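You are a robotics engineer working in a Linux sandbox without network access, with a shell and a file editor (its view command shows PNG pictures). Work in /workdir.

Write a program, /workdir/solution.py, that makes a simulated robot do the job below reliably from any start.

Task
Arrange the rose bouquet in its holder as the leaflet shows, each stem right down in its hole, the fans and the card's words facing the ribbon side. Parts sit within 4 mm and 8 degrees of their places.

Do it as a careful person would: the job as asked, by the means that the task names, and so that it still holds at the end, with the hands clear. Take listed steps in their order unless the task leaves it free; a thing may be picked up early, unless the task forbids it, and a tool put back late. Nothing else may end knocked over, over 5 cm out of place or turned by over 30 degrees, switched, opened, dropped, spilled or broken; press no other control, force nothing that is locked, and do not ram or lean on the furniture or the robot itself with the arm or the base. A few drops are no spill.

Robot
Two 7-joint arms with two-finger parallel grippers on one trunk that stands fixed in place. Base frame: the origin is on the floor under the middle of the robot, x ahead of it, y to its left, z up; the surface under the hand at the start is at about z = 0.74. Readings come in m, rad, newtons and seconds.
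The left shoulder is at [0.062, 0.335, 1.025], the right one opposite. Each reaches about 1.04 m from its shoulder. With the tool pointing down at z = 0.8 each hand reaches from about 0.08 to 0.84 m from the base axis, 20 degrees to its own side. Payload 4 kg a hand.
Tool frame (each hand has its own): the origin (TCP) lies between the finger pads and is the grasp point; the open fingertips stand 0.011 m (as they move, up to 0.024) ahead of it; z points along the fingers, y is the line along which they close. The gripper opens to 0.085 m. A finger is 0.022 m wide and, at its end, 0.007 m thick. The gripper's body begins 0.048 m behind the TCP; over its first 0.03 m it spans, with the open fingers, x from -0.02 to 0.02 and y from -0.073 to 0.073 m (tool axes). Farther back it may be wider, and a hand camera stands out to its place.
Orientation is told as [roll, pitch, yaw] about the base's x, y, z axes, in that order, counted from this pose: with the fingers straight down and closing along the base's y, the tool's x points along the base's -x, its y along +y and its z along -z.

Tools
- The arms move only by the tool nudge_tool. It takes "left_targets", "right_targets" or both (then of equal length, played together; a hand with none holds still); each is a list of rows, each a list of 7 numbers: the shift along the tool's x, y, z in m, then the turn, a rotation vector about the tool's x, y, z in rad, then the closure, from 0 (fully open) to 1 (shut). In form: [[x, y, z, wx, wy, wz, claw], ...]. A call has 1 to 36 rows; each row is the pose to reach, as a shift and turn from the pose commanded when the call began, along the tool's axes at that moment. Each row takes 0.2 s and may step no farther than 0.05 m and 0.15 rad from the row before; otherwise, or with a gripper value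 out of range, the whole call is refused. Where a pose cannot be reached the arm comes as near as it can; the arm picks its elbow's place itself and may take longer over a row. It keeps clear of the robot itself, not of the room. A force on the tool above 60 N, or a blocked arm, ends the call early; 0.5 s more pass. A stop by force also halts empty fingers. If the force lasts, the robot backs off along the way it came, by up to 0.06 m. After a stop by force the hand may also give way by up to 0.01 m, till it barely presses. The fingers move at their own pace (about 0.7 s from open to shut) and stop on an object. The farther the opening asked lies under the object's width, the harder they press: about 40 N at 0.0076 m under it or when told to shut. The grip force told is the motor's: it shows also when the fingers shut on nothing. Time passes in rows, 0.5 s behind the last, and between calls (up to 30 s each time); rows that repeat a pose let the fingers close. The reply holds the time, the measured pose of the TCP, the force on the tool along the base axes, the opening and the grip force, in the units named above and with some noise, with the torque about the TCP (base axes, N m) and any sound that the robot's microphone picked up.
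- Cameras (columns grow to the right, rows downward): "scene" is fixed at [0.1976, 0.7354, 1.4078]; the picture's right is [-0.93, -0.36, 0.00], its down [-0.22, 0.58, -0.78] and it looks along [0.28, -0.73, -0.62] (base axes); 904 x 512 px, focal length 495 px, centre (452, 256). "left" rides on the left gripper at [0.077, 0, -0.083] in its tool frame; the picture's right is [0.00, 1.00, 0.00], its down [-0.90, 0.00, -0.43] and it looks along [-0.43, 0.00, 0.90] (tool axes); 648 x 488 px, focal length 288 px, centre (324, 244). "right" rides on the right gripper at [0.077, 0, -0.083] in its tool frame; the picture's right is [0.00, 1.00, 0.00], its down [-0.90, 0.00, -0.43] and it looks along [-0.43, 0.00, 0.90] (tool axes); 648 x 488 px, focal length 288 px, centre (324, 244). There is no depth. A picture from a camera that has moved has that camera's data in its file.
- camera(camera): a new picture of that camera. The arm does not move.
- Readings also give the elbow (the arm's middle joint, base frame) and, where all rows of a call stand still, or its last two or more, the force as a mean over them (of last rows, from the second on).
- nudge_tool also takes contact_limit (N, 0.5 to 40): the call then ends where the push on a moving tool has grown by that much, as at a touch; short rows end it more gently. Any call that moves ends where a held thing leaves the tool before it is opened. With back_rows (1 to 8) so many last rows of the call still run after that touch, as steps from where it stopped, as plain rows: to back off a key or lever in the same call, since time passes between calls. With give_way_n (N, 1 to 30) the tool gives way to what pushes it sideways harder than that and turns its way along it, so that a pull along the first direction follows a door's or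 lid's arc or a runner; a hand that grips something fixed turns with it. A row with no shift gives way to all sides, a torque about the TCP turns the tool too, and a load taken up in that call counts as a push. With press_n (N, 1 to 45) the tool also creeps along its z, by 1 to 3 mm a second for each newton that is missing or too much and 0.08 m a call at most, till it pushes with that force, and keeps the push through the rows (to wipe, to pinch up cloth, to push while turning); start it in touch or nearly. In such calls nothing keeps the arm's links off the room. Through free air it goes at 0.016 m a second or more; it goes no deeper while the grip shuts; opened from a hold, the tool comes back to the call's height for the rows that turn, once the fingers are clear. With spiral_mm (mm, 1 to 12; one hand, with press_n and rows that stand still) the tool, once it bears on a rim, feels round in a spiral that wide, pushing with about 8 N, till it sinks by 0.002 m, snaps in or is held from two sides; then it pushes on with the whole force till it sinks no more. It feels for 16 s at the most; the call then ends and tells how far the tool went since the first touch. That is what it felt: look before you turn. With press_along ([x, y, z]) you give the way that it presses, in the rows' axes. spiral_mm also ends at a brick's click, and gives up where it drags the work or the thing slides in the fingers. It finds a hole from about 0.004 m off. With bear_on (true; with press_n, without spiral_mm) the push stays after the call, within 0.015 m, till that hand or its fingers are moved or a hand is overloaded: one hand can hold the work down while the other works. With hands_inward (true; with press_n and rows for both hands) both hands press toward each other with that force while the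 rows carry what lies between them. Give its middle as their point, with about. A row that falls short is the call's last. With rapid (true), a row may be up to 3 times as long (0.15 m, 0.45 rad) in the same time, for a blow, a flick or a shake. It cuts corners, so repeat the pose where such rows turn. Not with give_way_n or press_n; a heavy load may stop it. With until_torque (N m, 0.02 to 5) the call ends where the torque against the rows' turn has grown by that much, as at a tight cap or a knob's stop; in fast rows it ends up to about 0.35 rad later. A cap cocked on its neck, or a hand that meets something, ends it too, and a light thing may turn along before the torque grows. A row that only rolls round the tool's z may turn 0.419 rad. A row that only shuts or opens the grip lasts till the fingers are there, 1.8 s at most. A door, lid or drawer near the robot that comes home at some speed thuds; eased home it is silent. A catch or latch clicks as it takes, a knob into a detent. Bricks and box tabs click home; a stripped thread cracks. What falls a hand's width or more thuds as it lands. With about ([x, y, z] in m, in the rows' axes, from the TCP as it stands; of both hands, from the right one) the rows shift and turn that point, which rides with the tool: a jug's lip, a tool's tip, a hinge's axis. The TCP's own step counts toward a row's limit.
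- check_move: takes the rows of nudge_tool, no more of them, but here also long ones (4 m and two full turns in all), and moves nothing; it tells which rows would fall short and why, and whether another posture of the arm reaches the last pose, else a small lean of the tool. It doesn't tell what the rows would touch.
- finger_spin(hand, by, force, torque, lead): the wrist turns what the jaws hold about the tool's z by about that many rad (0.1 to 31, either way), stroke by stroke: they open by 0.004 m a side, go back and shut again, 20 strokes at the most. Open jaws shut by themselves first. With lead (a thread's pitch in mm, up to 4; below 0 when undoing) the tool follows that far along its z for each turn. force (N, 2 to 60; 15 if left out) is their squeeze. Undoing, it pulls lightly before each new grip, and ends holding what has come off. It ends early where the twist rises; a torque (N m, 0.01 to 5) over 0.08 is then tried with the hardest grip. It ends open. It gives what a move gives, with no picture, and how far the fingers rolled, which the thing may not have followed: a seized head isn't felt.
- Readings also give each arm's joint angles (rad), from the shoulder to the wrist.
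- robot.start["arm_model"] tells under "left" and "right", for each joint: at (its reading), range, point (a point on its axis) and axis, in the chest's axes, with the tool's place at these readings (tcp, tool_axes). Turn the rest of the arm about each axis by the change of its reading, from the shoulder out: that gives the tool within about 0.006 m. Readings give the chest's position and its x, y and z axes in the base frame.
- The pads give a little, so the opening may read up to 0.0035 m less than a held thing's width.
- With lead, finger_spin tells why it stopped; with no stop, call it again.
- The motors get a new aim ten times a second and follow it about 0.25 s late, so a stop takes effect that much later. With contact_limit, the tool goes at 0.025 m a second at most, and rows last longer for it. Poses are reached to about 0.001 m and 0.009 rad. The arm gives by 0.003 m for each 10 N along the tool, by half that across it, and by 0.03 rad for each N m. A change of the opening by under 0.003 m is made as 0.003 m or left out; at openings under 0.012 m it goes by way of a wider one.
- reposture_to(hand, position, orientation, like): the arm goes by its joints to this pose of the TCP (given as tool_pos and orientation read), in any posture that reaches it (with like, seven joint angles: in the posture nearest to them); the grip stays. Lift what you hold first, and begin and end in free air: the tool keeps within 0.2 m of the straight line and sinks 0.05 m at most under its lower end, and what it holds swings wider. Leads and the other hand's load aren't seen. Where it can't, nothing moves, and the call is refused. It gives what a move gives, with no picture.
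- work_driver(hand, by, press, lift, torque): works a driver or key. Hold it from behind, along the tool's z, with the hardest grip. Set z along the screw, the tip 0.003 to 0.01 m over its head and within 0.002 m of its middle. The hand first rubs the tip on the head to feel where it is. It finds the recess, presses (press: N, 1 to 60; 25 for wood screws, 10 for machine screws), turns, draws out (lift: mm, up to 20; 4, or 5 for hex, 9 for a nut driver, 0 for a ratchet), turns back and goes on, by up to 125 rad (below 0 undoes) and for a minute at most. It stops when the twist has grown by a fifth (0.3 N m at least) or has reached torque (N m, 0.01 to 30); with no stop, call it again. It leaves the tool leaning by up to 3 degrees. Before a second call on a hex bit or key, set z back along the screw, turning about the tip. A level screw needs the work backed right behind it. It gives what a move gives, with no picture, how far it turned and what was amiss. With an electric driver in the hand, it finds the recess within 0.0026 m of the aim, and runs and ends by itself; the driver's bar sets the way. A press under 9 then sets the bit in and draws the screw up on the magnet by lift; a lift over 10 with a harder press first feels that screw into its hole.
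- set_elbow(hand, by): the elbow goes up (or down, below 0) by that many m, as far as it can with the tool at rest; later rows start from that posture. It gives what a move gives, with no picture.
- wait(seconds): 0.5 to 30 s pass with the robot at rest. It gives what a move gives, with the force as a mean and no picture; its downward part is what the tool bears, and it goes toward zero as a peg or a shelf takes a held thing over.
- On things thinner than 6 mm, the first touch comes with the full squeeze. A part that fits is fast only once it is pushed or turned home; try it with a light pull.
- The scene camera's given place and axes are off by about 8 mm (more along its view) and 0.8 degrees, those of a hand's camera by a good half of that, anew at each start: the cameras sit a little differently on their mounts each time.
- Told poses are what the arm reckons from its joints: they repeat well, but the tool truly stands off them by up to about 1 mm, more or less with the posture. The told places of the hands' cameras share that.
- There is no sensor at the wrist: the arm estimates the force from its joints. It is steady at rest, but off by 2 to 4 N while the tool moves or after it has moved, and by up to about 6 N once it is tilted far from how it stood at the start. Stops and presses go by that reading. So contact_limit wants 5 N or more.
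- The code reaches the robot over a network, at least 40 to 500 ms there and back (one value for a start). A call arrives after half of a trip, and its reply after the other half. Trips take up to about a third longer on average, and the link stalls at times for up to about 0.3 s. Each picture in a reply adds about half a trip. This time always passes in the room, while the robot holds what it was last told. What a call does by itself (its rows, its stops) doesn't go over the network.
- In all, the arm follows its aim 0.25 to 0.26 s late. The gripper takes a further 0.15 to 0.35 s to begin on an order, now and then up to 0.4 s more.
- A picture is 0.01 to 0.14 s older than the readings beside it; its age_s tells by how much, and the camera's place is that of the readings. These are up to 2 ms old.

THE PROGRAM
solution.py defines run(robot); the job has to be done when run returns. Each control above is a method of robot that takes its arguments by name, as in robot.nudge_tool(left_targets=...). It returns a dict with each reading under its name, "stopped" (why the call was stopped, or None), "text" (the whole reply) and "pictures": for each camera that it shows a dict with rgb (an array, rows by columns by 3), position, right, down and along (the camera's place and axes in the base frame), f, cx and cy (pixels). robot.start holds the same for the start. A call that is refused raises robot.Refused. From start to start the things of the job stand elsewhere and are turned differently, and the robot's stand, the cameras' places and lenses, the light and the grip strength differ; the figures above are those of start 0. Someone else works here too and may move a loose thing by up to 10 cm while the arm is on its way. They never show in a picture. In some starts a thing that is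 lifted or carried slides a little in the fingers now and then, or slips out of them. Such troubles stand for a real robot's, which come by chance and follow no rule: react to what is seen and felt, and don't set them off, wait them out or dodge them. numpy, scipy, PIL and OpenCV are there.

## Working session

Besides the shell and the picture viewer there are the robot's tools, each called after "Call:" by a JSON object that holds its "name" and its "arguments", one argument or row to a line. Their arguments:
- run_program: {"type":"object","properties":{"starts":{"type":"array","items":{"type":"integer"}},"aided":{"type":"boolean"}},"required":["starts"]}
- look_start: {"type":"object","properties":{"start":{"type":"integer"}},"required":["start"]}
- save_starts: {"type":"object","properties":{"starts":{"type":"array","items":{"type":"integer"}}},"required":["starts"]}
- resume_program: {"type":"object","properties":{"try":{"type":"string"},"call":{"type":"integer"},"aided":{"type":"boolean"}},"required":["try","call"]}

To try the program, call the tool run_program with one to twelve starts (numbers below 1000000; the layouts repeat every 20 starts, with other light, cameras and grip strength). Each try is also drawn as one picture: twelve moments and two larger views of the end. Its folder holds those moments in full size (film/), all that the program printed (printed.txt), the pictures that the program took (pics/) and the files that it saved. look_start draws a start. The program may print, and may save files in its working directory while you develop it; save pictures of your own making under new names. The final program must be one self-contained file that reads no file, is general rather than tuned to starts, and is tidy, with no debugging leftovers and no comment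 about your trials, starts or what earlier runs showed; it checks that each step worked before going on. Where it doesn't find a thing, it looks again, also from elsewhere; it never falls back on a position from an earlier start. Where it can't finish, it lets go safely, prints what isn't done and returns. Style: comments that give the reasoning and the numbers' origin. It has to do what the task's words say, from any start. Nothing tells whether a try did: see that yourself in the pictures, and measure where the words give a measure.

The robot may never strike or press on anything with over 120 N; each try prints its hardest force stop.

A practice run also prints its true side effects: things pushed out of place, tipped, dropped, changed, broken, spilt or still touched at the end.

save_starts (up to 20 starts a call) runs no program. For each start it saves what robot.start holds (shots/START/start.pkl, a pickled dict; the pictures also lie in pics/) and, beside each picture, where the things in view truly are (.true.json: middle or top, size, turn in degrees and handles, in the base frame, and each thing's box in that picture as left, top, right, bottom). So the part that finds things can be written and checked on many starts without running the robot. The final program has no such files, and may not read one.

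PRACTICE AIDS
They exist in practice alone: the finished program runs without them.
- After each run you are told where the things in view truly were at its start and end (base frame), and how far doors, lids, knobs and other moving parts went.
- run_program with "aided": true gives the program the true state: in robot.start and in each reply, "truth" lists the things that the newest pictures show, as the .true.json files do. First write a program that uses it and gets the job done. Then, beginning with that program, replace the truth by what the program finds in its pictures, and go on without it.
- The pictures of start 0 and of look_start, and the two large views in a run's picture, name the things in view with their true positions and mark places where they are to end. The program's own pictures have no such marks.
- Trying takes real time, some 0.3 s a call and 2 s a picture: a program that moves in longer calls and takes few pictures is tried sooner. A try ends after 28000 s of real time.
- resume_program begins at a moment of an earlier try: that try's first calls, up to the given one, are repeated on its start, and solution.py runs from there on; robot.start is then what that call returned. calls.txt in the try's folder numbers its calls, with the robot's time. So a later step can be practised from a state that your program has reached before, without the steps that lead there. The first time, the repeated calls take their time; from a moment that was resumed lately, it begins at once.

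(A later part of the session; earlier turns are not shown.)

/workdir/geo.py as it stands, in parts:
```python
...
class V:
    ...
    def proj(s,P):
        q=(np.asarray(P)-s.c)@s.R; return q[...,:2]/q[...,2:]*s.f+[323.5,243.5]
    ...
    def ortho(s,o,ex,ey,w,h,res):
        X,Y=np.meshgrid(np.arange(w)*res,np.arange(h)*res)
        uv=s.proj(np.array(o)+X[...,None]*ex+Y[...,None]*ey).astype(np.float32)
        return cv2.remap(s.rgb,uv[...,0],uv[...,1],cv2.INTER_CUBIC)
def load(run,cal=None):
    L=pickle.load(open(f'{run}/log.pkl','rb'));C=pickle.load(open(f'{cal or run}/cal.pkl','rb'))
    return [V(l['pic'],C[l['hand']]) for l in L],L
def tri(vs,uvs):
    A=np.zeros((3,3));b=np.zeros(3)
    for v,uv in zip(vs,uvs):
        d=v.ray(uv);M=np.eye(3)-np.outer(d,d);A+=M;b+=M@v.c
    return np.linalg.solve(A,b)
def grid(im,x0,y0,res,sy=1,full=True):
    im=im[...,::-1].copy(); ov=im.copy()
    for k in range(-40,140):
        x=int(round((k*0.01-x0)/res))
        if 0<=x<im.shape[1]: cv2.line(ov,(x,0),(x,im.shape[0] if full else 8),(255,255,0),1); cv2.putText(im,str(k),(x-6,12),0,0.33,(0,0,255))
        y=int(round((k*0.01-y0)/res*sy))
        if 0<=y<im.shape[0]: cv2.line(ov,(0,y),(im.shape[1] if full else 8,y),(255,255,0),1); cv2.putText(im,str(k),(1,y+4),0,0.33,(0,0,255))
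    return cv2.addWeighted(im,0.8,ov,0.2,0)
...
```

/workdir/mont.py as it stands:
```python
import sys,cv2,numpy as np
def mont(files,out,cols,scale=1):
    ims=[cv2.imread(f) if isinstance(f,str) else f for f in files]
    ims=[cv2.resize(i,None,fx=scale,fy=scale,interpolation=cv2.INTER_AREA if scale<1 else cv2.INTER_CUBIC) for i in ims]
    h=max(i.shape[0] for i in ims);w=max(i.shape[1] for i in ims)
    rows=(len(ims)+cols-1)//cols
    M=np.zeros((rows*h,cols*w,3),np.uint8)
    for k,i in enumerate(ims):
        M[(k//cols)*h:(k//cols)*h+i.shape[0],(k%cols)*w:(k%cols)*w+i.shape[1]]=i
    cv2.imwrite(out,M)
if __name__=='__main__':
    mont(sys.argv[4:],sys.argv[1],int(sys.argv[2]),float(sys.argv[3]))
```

View /workdir/tmp/a.png

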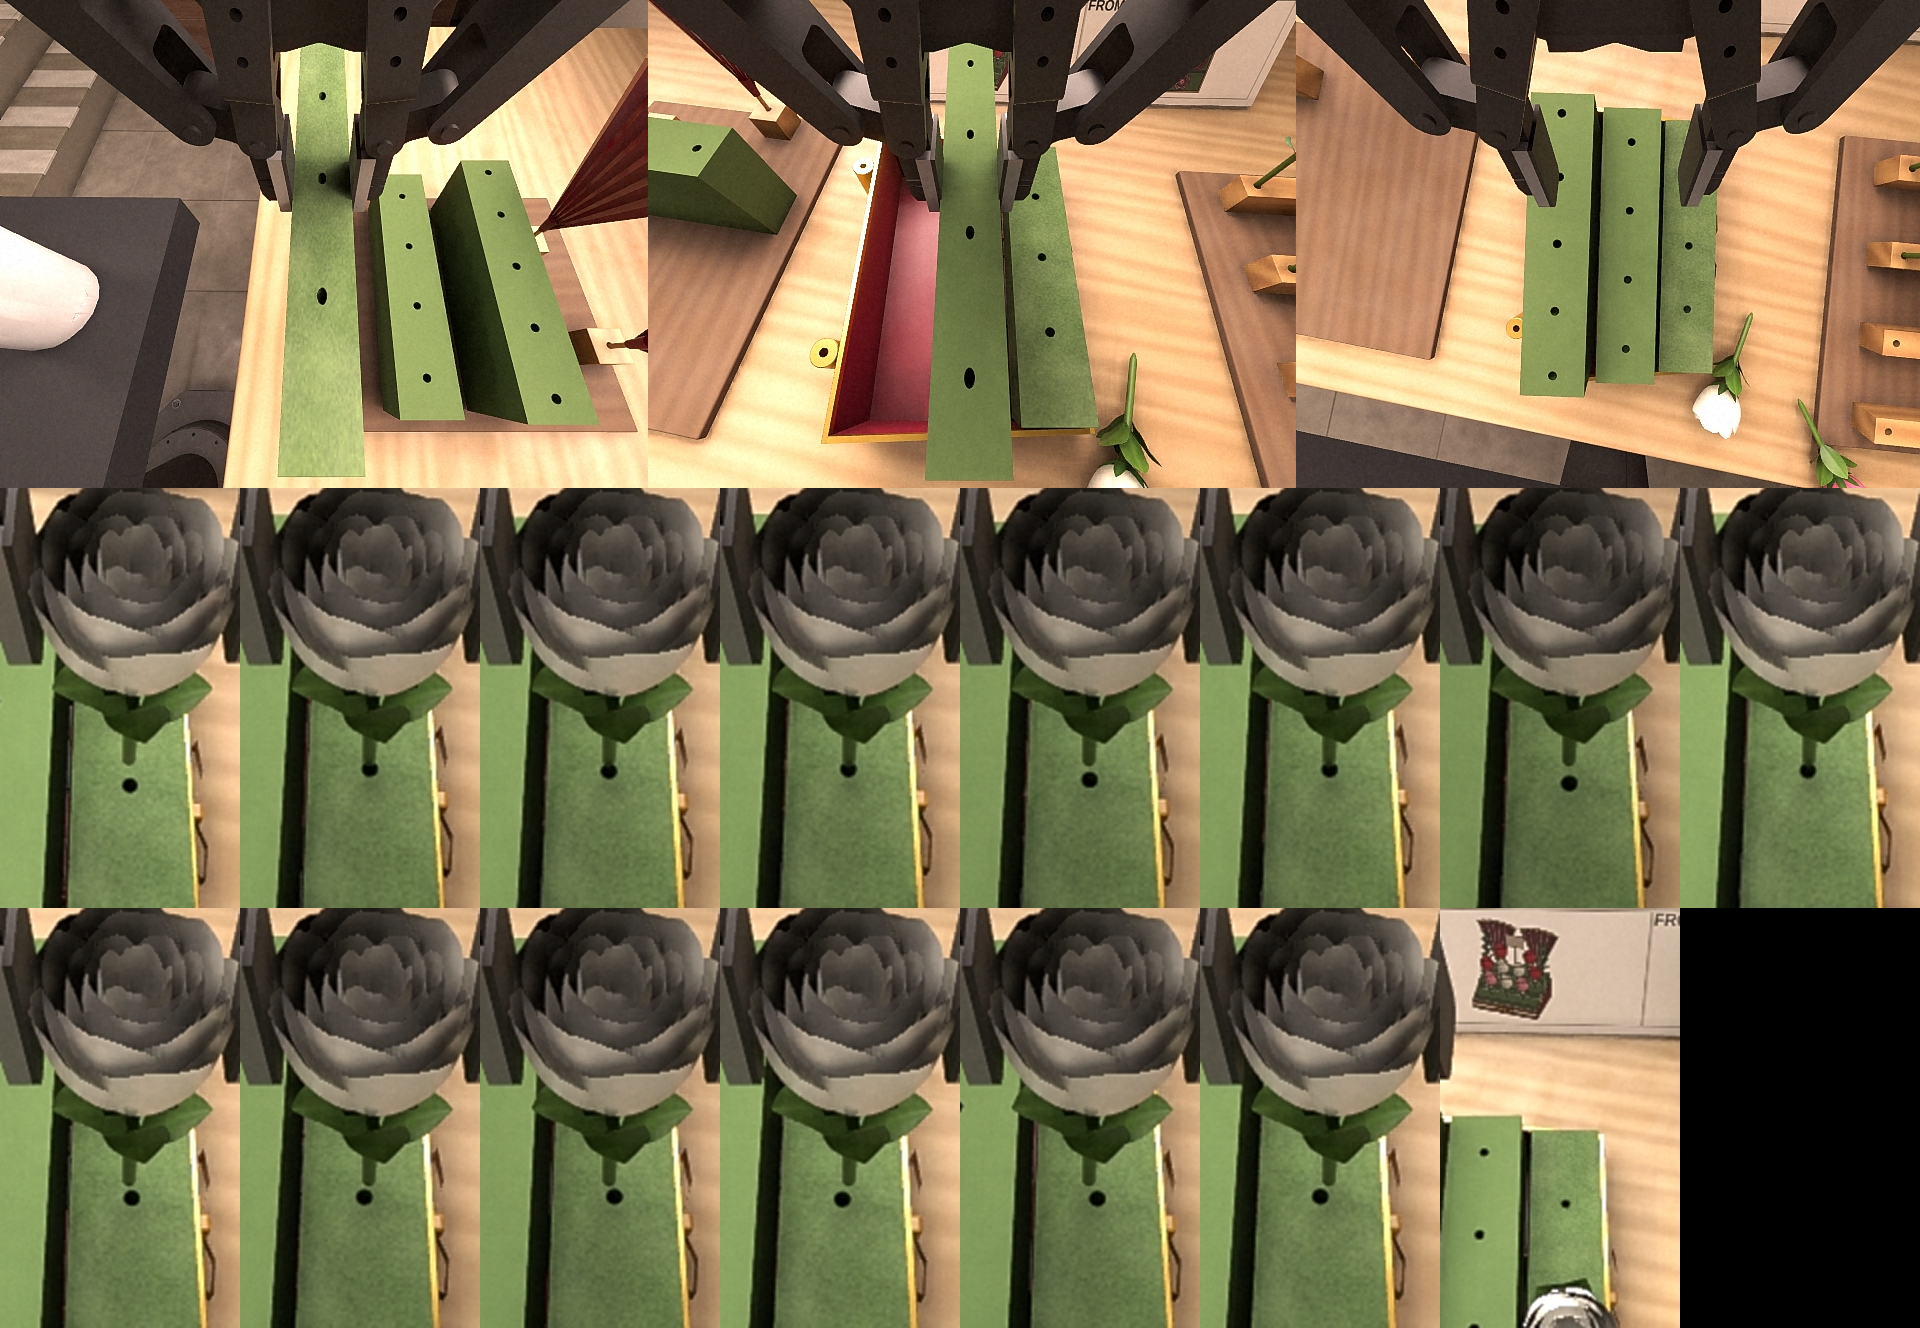

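```bash
cd /workdir; df -h . | tail -1
cat > t1.py <<'E'
from geo import *
W,L=load('runs/004_start8')
sift=cv2.SIFT_create(3000);bf=cv2.BFMatcher()
F={i:sift.detectAndCompute(cv2.cvtColor(W[i].rgb,cv2.COLOR_RGB2GRAY),None) for i in(13,14,20,24,25,15)}
P=[]
for i,j in((13,14),(24,25),(20,24),(13,24),(14,24),(15,24)):
    for a,b in bf.knnMatch(F[i][1],F[j][1],k=2):
        if a.distance<0.7*b.distance:
            u,v=F[i][0][a.queryIdx].pt,F[j][0][a.trainIdx].pt;X=tri([W[i],W[j]],[u,v])
            if np.linalg.norm(W[i].proj(X)-u)<1 and 0.6<X[0]<1 and 0.76<X[2]<1.1 and -0.25<X[1]<0.25:P.append(X)
P=np.array(P)
for t in(0.05,0.01,0.004):
    k=np.ones(len(P),bool) if t==0.05 else abs((P-c)@n)<t
    c=P[k].mean(0);n=np.linalg.svd(P[k]-c)[2][2]
n*=np.sign(n[2]);print(len(P),k.sum(),c,n,np.degrees(np.arcsin(n[2])))
ex=np.cross([0,0,1],n);ex/=np.linalg.norm(ex);up=np.cross(n,ex);o=c-up*(c[2]-0.74)/up[2];print(o,ex,up)
r=0.0008
a=grid(W[14].ortho(o-0.25*ex+0.35*up,ex,-up,640,470,r),-0.25,0.35,r,-1)
b=grid(W[25].ortho(o-0.25*ex+0.35*up,ex,-up,640,470,r),-0.25,0.35,r,-1)
yaw=np.radians(5.7);ex=np.array([np.cos(yaw),np.sin(yaw),0]);ey=np.array([-np.sin(yaw),np.cos(yaw),0]);o=np.array([0.468,-0.2645,0.748])
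c=grid(W[15].ortho(o+0.18*ex+0.25*ey,-ey,-ex,640,470,r),-0.25,0.18,r,-1)
o[2]=0.77
d=grid(W[19].ortho(o+0.18*ex+0.25*ey,-ey,-ex,640,470,r),-0.25,0.18,r,-1)
mont([a,b,c,d],'tmp/a.png',2,1.3)
E
python3 t1.py; python3 mont.py tmp/b.png 3 0.7 shots/{2,4,8,11,14,19}/pics/000_scene.png
```

```text
/dev/vda        252G  1.7G   80G   2% /
144 125 [ 0.7473 -0.0028  0.8458] [-0.8552 -0.1205  0.504 ] 30.268101569408397
[ 0.6862 -0.0114  0.74  ] [ 0.1395 -0.9902  0.    ] [0.4991 0.0703 0.8637]
```

View /workdir/tmp/a.png

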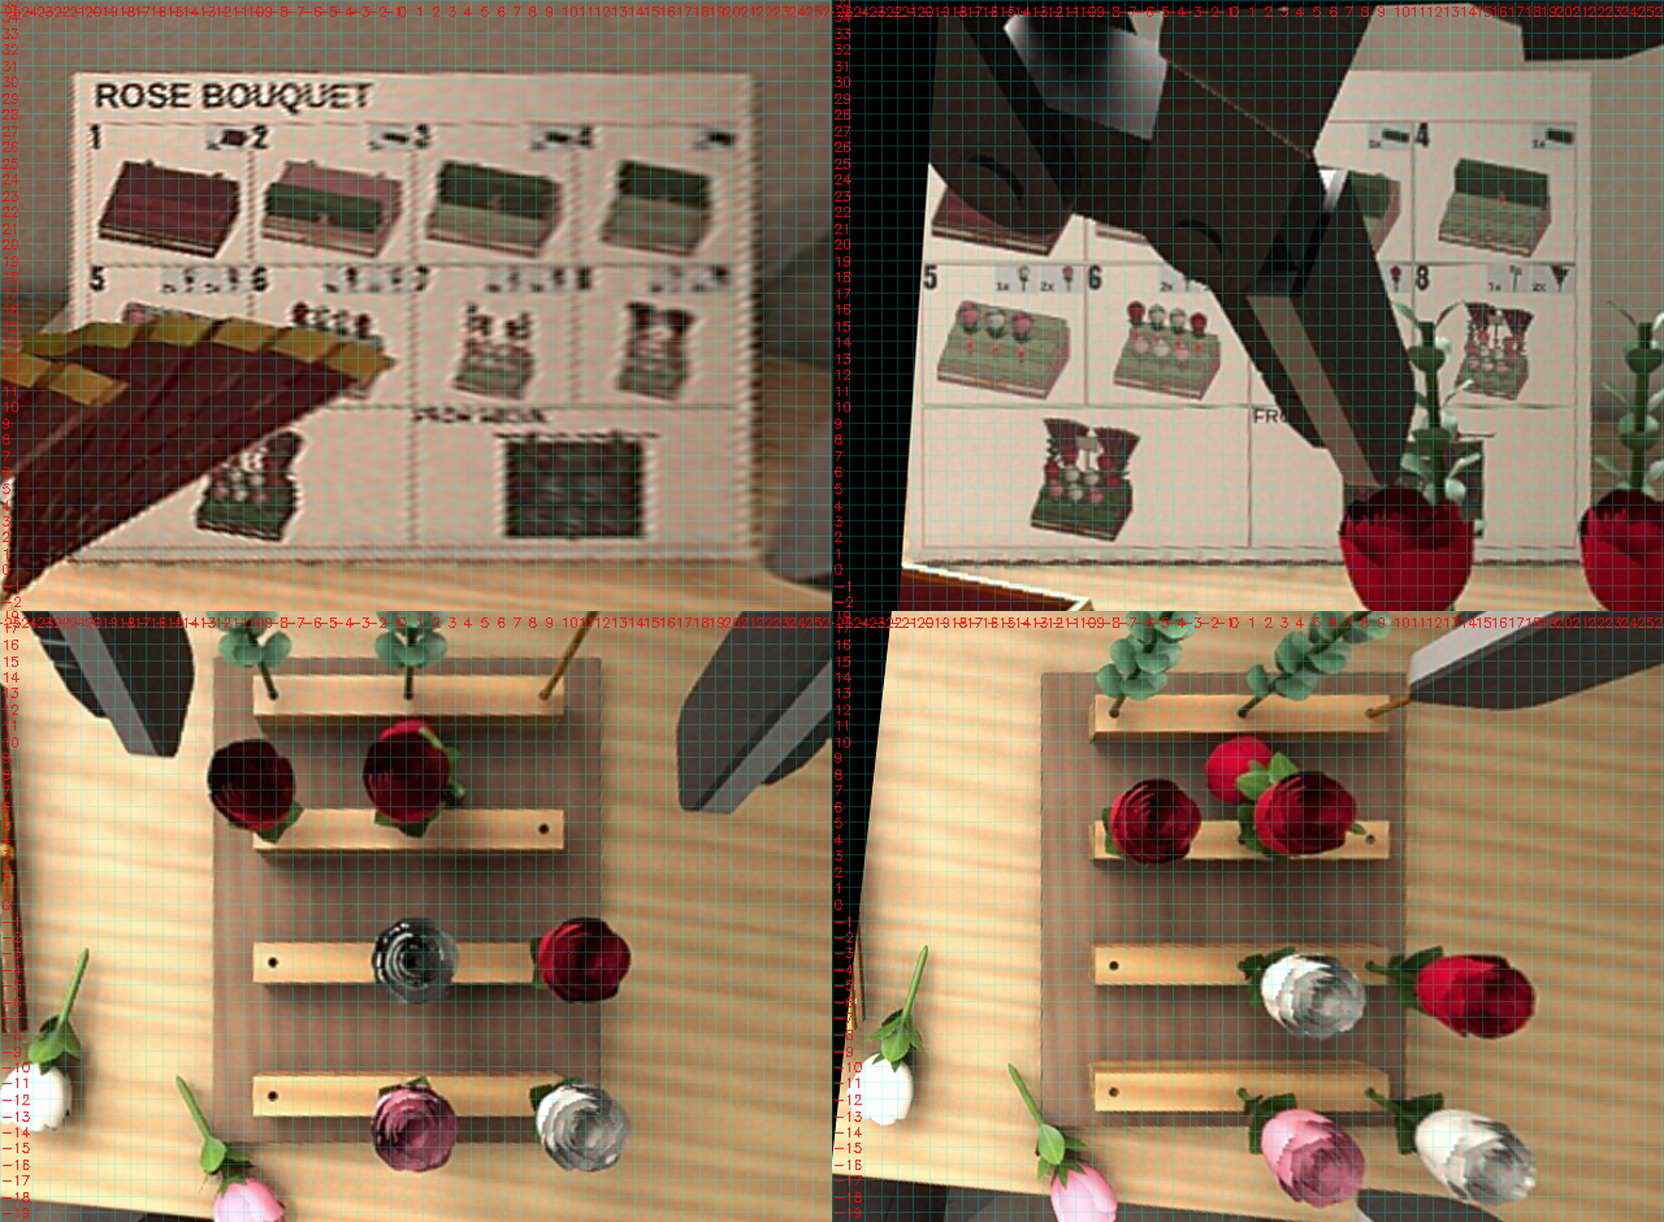

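View /workdir/tmp/b.png

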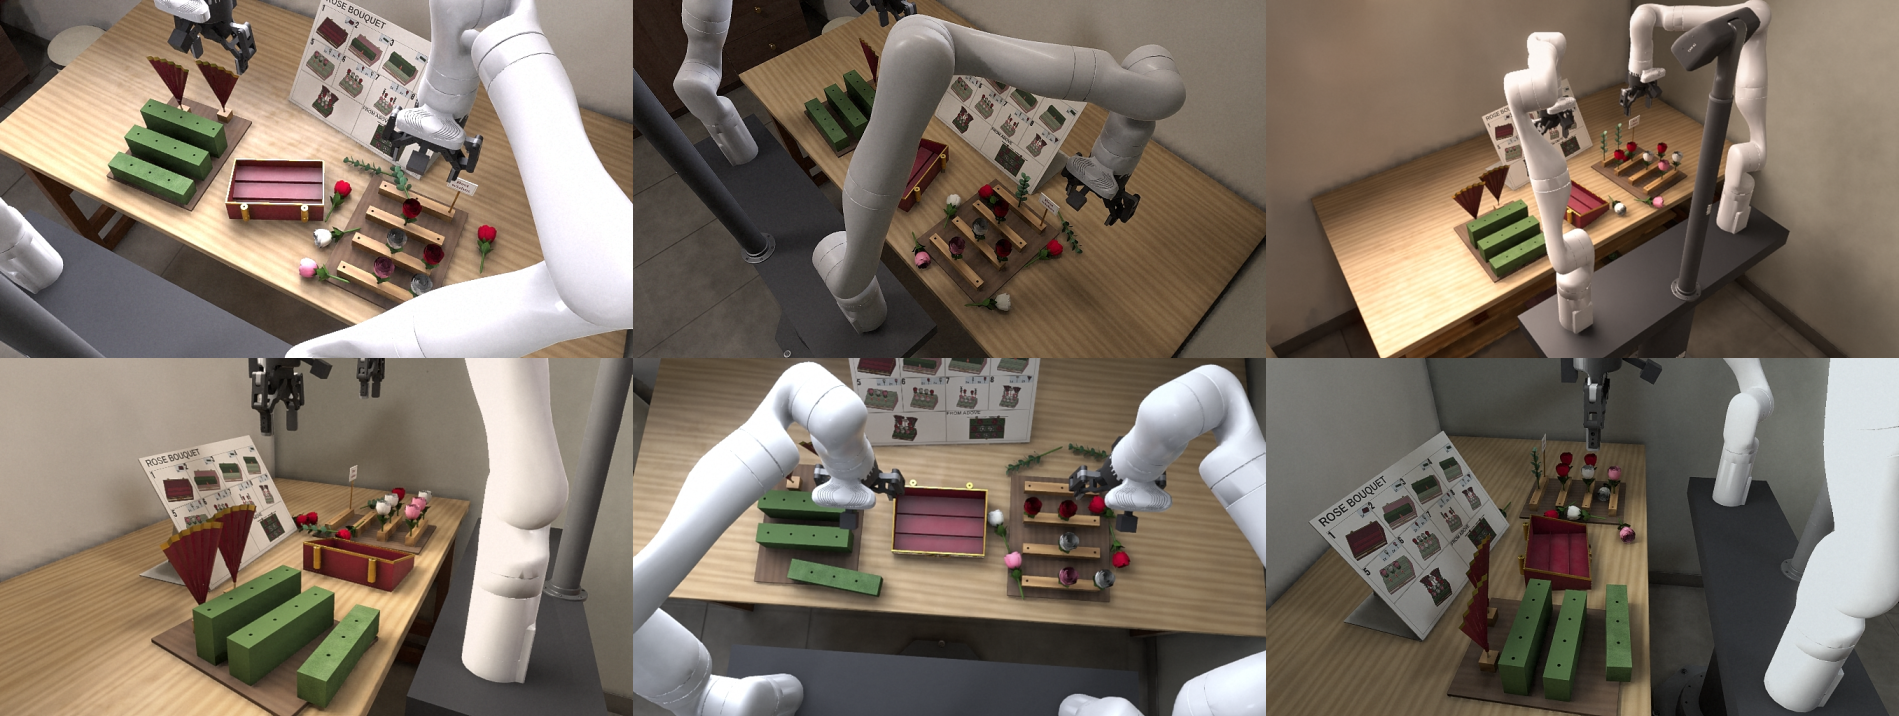

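```bash
cd /workdir; ls; cat dev.py; cat kin0.py
```

```text
__pycache__
calib_test.py
dev.py
geo.py
kin0.py
mont.py
pics
runs
shots
solution.py
start0
t1.py
tmp
import numpy as np, pickle, os, sys, time
from scipy.spatial.transform import Rotation as Rot
R0=np.diag([-1.,1,-1])
def ori(rpy): return Rot.from_euler('xyz',rpy).as_matrix()@R0
def rv(v): return Rot.from_rotvec(v).as_matrix()
CAM_P=np.array([0.077,0,-0.083])
CAM_A=np.array([-0.431,0,0.9023])
class Bot:
    def __init__(s,robot):
        s.r=robot; s.last=robot.start; s.claw={h:float(np.clip(1-robot.start[h+'_gripper_width']/0.0853,0,1)) for h in('left','right')}
        s.cmd={h:s.pose(h) for h in ('left','right')}; s.log=[]
    def pose(s,h): return np.array(s.last[h+'_tool_pos']),ori(s.last[h+'_orientation'])
    def go(s,h,p=None,R=None,claw=None,v=0.04,hold=1,**kw):
        p0,Ra=s.cmd[h]
        if p is None: p=p0
        if R is None: R=Ra
        if claw is not None: s.claw[h]=claw
        d=Ra.T@(np.array(p)-p0); w=Rot.from_matrix(Ra.T@R).as_rotvec()
        n=int(max(1,np.ceil(np.linalg.norm(d)/v),np.ceil(np.linalg.norm(w)/0.14)))
        rows=[[*map(float,d*k/n),*map(float,w*k/n),s.claw[h]] for k in list(range(1,n+1))+[n]*hold]
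        s.last=s.r.nudge_tool(**{h+'_targets':rows},**kw)
        s.cmd[h]=(np.array(p,float),R)
        e=s.pose(h)
        if s.last['stopped'] or np.linalg.norm(e[0]-p)>0.005:
            print('STOP/short',h,s.last['stopped'],np.round(e[0]-p,4),s.last['text'].split('chest axes')[-1][60:]); s.cmd[h]=e
        return s.last
    def look(s,h,target,dist,yaw,tilt=0.0,roll=0.):
        R=Rot.from_euler('z',yaw).as_matrix()@ori([roll,tilt,0])
        p=np.array(target)-R@(CAM_A*dist+CAM_P)
        s.go(h,p,R); return s.shot(h)
    def shot(s,h):
        r=s.r.camera(camera=h); pic=r['pictures'][h]
        s.log.append(dict(hand=h,pic=pic,read={k:v for k,v in s.last.items() if k!='pictures'},truth=r.get('truth')))
        return pic
    def save(s,name='log.pkl'): pickle.dump(s.log,open(name,'wb'))
    def show(s,h,tag=''):
        l=s.last; print(tag,'t',l['t'],'pos',l[h+'_tool_pos'],'ori',l[h+'_orientation'],'F',l[h+'_wrist_force'],'M',l[h+'_moment'],'w',l[h+'_gripper_width'],'g',l[h+'_grasp_force'],'q',l[h+'_joint angles'],l['stopped'])
from kin0 import Chain
def rpy(R): return [float(a) for a in Rot.from_matrix(R@R0).as_euler('xyz')]
def frame(z,x):
    z=np.array(z,float);z/=np.linalg.norm(z);x=np.array(x,float);x=x-z*(x@z);x/=np.linalg.norm(x);return np.stack([x,np.cross(z,x),z],1)
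def jump(s,h,p,R):
    if not hasattr(s,'ch'): s.ch={k:Chain(s.r.start if 'arm_model' in s.r.start else pickle.load(open('/workdir/shots/8/start.pkl','rb')),k) for k in('left','right')}
    seeds=np.array([[0,0.5,0,1.5,a,b,c] for a,b in((0,1.2),(1,1.2),(-1,1.2),(0,-0.8)) for c in(-2,0,2)])
    q,e=s.ch[h].ik(np.array(p),R,seeds)
    now=np.array(s.last[h+'_joint angles'])
    k=np.argmin(1e3*np.maximum(e-0.002,0)+0.2*abs(q-now).sum(1)+abs(q[:,2]))
    t=s.last['t']
    try: s.last=s.r.reposture_to(hand=h,position=[float(a) for a in p],orientation=rpy(R),like=[float(a) for a in q[k]])
    except s.r.Refused as x: print('REFUSED',h,p,x,q[k].round(2),e[k]); return False
    s.cmd[h]=(np.array(p,float),R); pp,RR=s.pose(h)
    print('jump',h,'dt',round(s.last['t']-t,1),'err',(1000*(pp-p)).round(1),Rot.from_matrix(RR.T@R).as_rotvec().round(3),'q',q[k].round(2),'dq',(s.last[h+'_joint angles']-q[k]).round(2),round(e[k],4),s.last['stopped'])
    return True
Bot.jump=jump
def aim(s,h,target,dist,along,up=(0,0,1)):
    "camera looks along `along`; fingers on the `up` side"
    C=frame(along,up); M=frame(CAM_A,[-1,0,0]); R=C@M.T
    p=np.array(target)-R@(CAM_A*dist+CAM_P)
    return s.jump(h,p,R)
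Bot.aim=aim
def settle(s,t=0.5): s.last=s.r.wait(seconds=t)
Bot.settle=settle
def claw_for(w): return float(np.clip(1-w/0.085,0,1))
import numpy as np
from scipy.spatial.transform import Rotation as Rot
def rotvecs(v): return Rot.from_rotvec(np.reshape(v,(-1,3))).as_matrix().reshape(np.shape(v)[:-1]+(3,3))
class Chain:
    def __init__(s,start,h):
        m=start['arm_model'][h]; A=np.array(start['chest axes']).T; o=np.array(start['chest position'])
        s.at=np.array(m['at']); s.lo,s.hi=np.array(m['range']).T
        s.pt=np.array(m['point'])@A.T+o; s.ax=np.array(m['axis'])@A.T; s.ax/=np.linalg.norm(s.ax,axis=1,keepdims=True)
        s.tcp=A@m['tcp']+o; s.R=Rot.from_matrix(A@np.array(m['tool_axes']).T).as_matrix()
    def fk(s,q):
        q=np.atleast_2d(q); n=len(q); R=np.tile(np.eye(3),(n,1,1)); t=np.zeros((n,3))
        E=rotvecs((q-s.at)[:,:,None]*s.ax); P=np.empty((n,7,3)); A=np.empty((n,7,3))
        for i in range(7):
            P[:,i]=R@s.pt[i]+t; A[:,i]=R@s.ax[i]; R=R@E[:,i]; t=P[:,i]-R@s.pt[i]
        return R@s.tcp+t,R@s.R,P,A
    def ik(s,p,R,q,it=60,margin=0.12):
        q=np.array(np.atleast_2d(q),float)
        for k in range(it):
            pp,RR,P,A=s.fk(q)
            e=np.c_[p-pp,0.3*Rot.from_matrix(R@RR.transpose(0,2,1)).as_rotvec()]
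            J=np.concatenate([np.cross(A,pp[:,None]-P),0.3*A],2).transpose(0,2,1)
            g=np.zeros_like(q); g[:,2]=-0.1*q[:,2]
            g+=0.5*(np.maximum(0,s.lo+0.4-q)-np.maximum(0,q-s.hi+0.4))
            if k>it-10: g*=0
            Jp=J.transpose(0,2,1)@np.linalg.inv(J@J.transpose(0,2,1)+1e-4*np.eye(6))
            d=(Jp@(e-(J@g[...,None])[...,0])[...,None])[...,0]+g
            d*=np.minimum(1,0.4/np.maximum(abs(d).max(1,keepdims=True),1e-9))
            q=np.clip(q+d,s.lo+margin,s.hi-margin)
        return q,np.linalg.norm(e,axis=1)
```

```bash
cd /workdir; cat geo.py; cat calib_test.py; cat mont.py; cat solution.py | head -80; ls shots/0 shots/0/pics
```

```text
import os; os.environ['OPENBLAS_NUM_THREADS']='1'
import pickle,cv2,numpy as np,sys,time
from scipy.optimize import least_squares
from scipy import ndimage as ndi
from scipy.spatial.transform import Rotation as Rot
from mont import mont
np.set_printoptions(precision=4,suppress=True,linewidth=160)
class V:
    def __init__(s,p,x):
        U,_,Vt=np.linalg.svd(np.stack([p['right'],p['down'],p['along']],1)); R=U@Vt
        s.c=np.array(p['position'])+R@x[:3]; s.R=R@Rot.from_rotvec(x[3:6]).as_matrix(); s.f=p['f']; s.rgb=p['rgb']
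    def proj(s,P):
        q=(np.asarray(P)-s.c)@s.R; return q[...,:2]/q[...,2:]*s.f+[323.5,243.5]
    def ray(s,uv):
        n=(np.asarray(uv,float)-[323.5,243.5])/s.f; d=np.concatenate([n,np.ones(n.shape[:-1]+(1,))],-1)@s.R.T; return d/np.linalg.norm(d,axis=-1,keepdims=True)
    def onz(s,uv,z):
        d=s.ray(uv); return s.c+d*((z-s.c[2])/d[...,2:])
    def ortho(s,o,ex,ey,w,h,res):
        X,Y=np.meshgrid(np.arange(w)*res,np.arange(h)*res)
        uv=s.proj(np.array(o)+X[...,None]*ex+Y[...,None]*ey).astype(np.float32)
        return cv2.remap(s.rgb,uv[...,0],uv[...,1],cv2.INTER_CUBIC)
def load(run,cal=None):
    L=pickle.load(open(f'{run}/log.pkl','rb'));C=pickle.load(open(f'{cal or run}/cal.pkl','rb'))
    return [V(l['pic'],C[l['hand']]) for l in L],L
def tri(vs,uvs):
    A=np.zeros((3,3));b=np.zeros(3)
    for v,uv in zip(vs,uvs):
        d=v.ray(uv);M=np.eye(3)-np.outer(d,d);A+=M;b+=M@v.c
    return np.linalg.solve(A,b)
def grid(im,x0,y0,res,sy=1,full=True):
    im=im[...,::-1].copy(); ov=im.copy()
    for k in range(-40,140):
        x=int(round((k*0.01-x0)/res))
        if 0<=x<im.shape[1]: cv2.line(ov,(x,0),(x,im.shape[0] if full else 8),(255,255,0),1); cv2.putText(im,str(k),(x-6,12),0,0.33,(0,0,255))
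        y=int(round((k*0.01-y0)/res*sy))
        if 0<=y<im.shape[0]: cv2.line(ov,(0,y),(im.shape[1] if full else 8,y),(255,255,0),1); cv2.putText(im,str(k),(1,y+4),0,0.33,(0,0,255))
    return cv2.addWeighted(im,0.8,ov,0.2,0)
def toolpose(l,h):
    from dev import ori
    return np.array(l['read'][h+'_tool_pos']),ori(l['read'][h+'_orientation'])
import os; os.environ['OPENBLAS_NUM_THREADS']='1'
import pickle,cv2,numpy as np,sys,time
from scipy.optimize import least_squares
from scipy.spatial.transform import Rotation as Rot
from dev import ori
L=pickle.load(open(sys.argv[1],'rb'))
def cam(p):
    U,_,Vt=np.linalg.svd(np.stack([p['right'],p['down'],p['along']],1)); return np.array(p['position']),U@Vt
sift=cv2.SIFT_create(1500,contrastThreshold=0.02)
out={}
for h in('left','right'):
    V=[l for l in L if l['hand']==h]
    mask=np.full((488,648),255,np.uint8)
    cv2.fillPoly(mask,[np.array([[0,350],[130,330],[180,285],[235,285],[225,430],[423,430],[413,285],[470,285],[520,330],[648,350],[648,488],[0,488]])],0)
    F=[]
    for l in V:
        k,d=sift.detectAndCompute(cv2.cvtColor(l['pic']['rgb'],cv2.COLOR_RGB2GRAY),mask)
        F.append((np.array([q.pt for q in k])+0.25,d))
    bf=cv2.BFMatcher()
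    I=[];J=[];A=[];B=[]
    for i in range(len(V)):
        for j in range(i):
            m=[a for a,b in bf.knnMatch(F[i][1],F[j][1],k=2) if a.distance<0.7*b.distance]
            for a in m: I.append(i);J.append(j);A.append(F[i][0][a.queryIdx]);B.append(F[j][0][a.trainIdx])
    I,J,A,B=map(np.array,(I,J,A,B))
    C=np.array([cam(l['pic'])[0] for l in V]);RR=np.array([cam(l['pic'])[1] for l in V]);f=V[0]['pic']['f']
    def res(x,sel=slice(None)):
        R=RR@Rot.from_rotvec(x[3:6]).as_matrix(); c=C+RR@x[:3]
        ff=f*(1+x[6]) if len(x)>6 else f
        def ray(P,K):
            n=(P-[324,244])/ff
            if len(x)>7: n=n*(1+x[7]*(n**2).sum(1,keepdims=True))
            return np.einsum('nij,nj->ni',R[K],np.c_[n,np.ones(len(n))])
        a=ray(A[sel],I[sel]);b=ray(B[sel],J[sel]);t=c[I[sel]]-c[J[sel]]
        na=np.cross(t,b);nb=np.cross(t,a)
        return ff*(a*na).sum(1)/np.sqrt((na**2).sum(1)+(nb**2).sum(1)+1e-12)
    x=np.zeros(6); sel=abs(res(x))<12
    for s in(5,1,0.4): x=least_squares(res,x,loss='cauchy',f_scale=s,x_scale=0.01,args=(sel,)).x
    sel=abs(res(x))<2;out[h]=x
    for n in (6,7,8):
        y=least_squares(res,np.r_[x,np.zeros(n-6)],loss='cauchy',f_scale=0.4,x_scale=0.01,args=(sel,)).x
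        r=res(y,sel);print(h,sel.sum(),np.median(abs(r)).round(3),(y[:3]*1000).round(2),np.degrees(y[3:6]).round(3),y[6:].round(4))
    for par in(0,1):
        s2=sel&((I+J)%2==par)
        y=least_squares(res,x,loss='cauchy',f_scale=0.4,x_scale=0.01,args=(s2,)).x;print('   half',(y[:3]*1000).round(2),np.degrees(y[3:6]).round(3))
    print([len(q[0]) for q in F],np.bincount(np.r_[I[sel],J[sel]]))
pickle.dump(out,open(sys.argv[1].replace('log','cal'),'wb'))
import sys,cv2,numpy as np
def mont(files,out,cols,scale=1):
    ims=[cv2.imread(f) if isinstance(f,str) else f for f in files]
    ims=[cv2.resize(i,None,fx=scale,fy=scale,interpolation=cv2.INTER_AREA if scale<1 else cv2.INTER_CUBIC) for i in ims]
    h=max(i.shape[0] for i in ims);w=max(i.shape[1] for i in ims)
    rows=(len(ims)+cols-1)//cols
    M=np.zeros((rows*h,cols*w,3),np.uint8)
    for k,i in enumerate(ims):
        M[(k//cols)*h:(k//cols)*h+i.shape[0],(k%cols)*w:(k%cols)*w+i.shape[1]]=i
    cv2.imwrite(out,M)
if __name__=='__main__':
    mont(sys.argv[4:],sys.argv[1],int(sys.argv[2]),float(sys.argv[3]))
import sys; sys.path.insert(0,'/workdir')
from dev import *
def run(robot):
    b=Bot(robot); t0=time.time()
    h='left'; hy=np.radians(10); Hc=np.array([0.4597,0.063]); ey=np.array([-np.sin(hy),np.cos(hy)]); ex=np.array([np.cos(hy),np.sin(hy)])
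    b.go('right',[0.42,-0.35,1.1],ori([0,0,0]))
    for c,ht,by in (([0.3419,0.341],0.044,-0.0565),([0.4159,0.3416],0.064,-0.007),([0.490,0.3424],0.084,0.0425)):
        R=ori([0,0,np.radians(90.7)]); P=np.array([*c,0.748+ht-0.013+0.022])
        b.go(h,P+[0,0,0.15],R,claw=claw_for(0.062)); b.go(h,P+[0,0,0.02]); b.go(h,P,contact_limit=6)
        b.go(h,claw=1,hold=3); b.show(h,'shut'); b.go(h,[*c,0.95]); b.shot(h)
        Q=np.array([*(Hc+ey*by),P[2]-0.005]); R=ori([0,0,hy])
        b.go(h,[*Q[:2],0.95],R); b.go(h,Q+[0,0,0.075]); b.settle(); b.shot(h);  b.show(h,'over')
        b.go(h,Q-[0,0,0.006],contact_limit=8); b.show(h,'in'); print('  depth err',b.pose(h)[0][2]-Q[2])
        b.go(h,claw=claw_for(0.056),hold=3); b.go(h,Q+[0,0,0.15])
    b.look(h,[*Hc,0.8],0.22,0.2,0.43); b.look(h,[*Hc,0.8],0.22,1.2,0.2)
    b.go(h,[0.35,0.4,1.1],ori([0,0,0]))
    h='right';R=ori([0,0,0.1]); P=np.array([0.361,-0.354,0.854])
    b.go(h,P+[0,0,0.12],R,claw=claw_for(0.06)); b.go(h,P+[0,0,0.02]); b.go(h,P,contact_limit=6); b.go(h,claw=1,hold=3); b.go(h,P+[0,0,0.15])
    T=np.array([*(Hc+ey*-0.0565),0.743+0.044+0.106]); R=ori([0,0,hy])
    b.go(h,[*T[:2],1.0],R); b.go(h,T+[0,0,0.02]); b.shot(h)
    for o in [(0,0)]+[(k,0) for k in(1,-1,2,-2,3,-3)]+[(0,k) for k in(1,-1,2,-2,3,-3)]:
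        U=T+[*(ex*o[0]+ey*o[1]),0]*np.array([.001,.001,0])
        b.go(h,U+[0,0,0.006]); b.go(h,U-[0,0,0.012],contact_limit=6); b.show(h,o); print('  >>',o,'depth',round(1000*(T[2]-b.pose(h)[0][2]),1)); b.go(h,U+[0,0,0.006]); b.shot(h)
    b.go(h,T+[0,0,0.006]); b.go(h,T-[0,0,0.05],contact_limit=10); b.show(h);print('  >> depth',round(1000*(T[2]-b.pose(h)[0][2]),1))
    b.go(h,claw=claw_for(0.052),hold=3); b.go(h,T+[0,0,0.15]);b.shot(h)
    b.save()
    print(time.time()-t0)
shots/0:
pics
start.pkl

shots/0/pics:
000_left.json
000_left.png
000_left.true.json
000_right.json
000_right.png
000_right.true.json
000_scene.json
000_scene.png
000_scene.true.json
```

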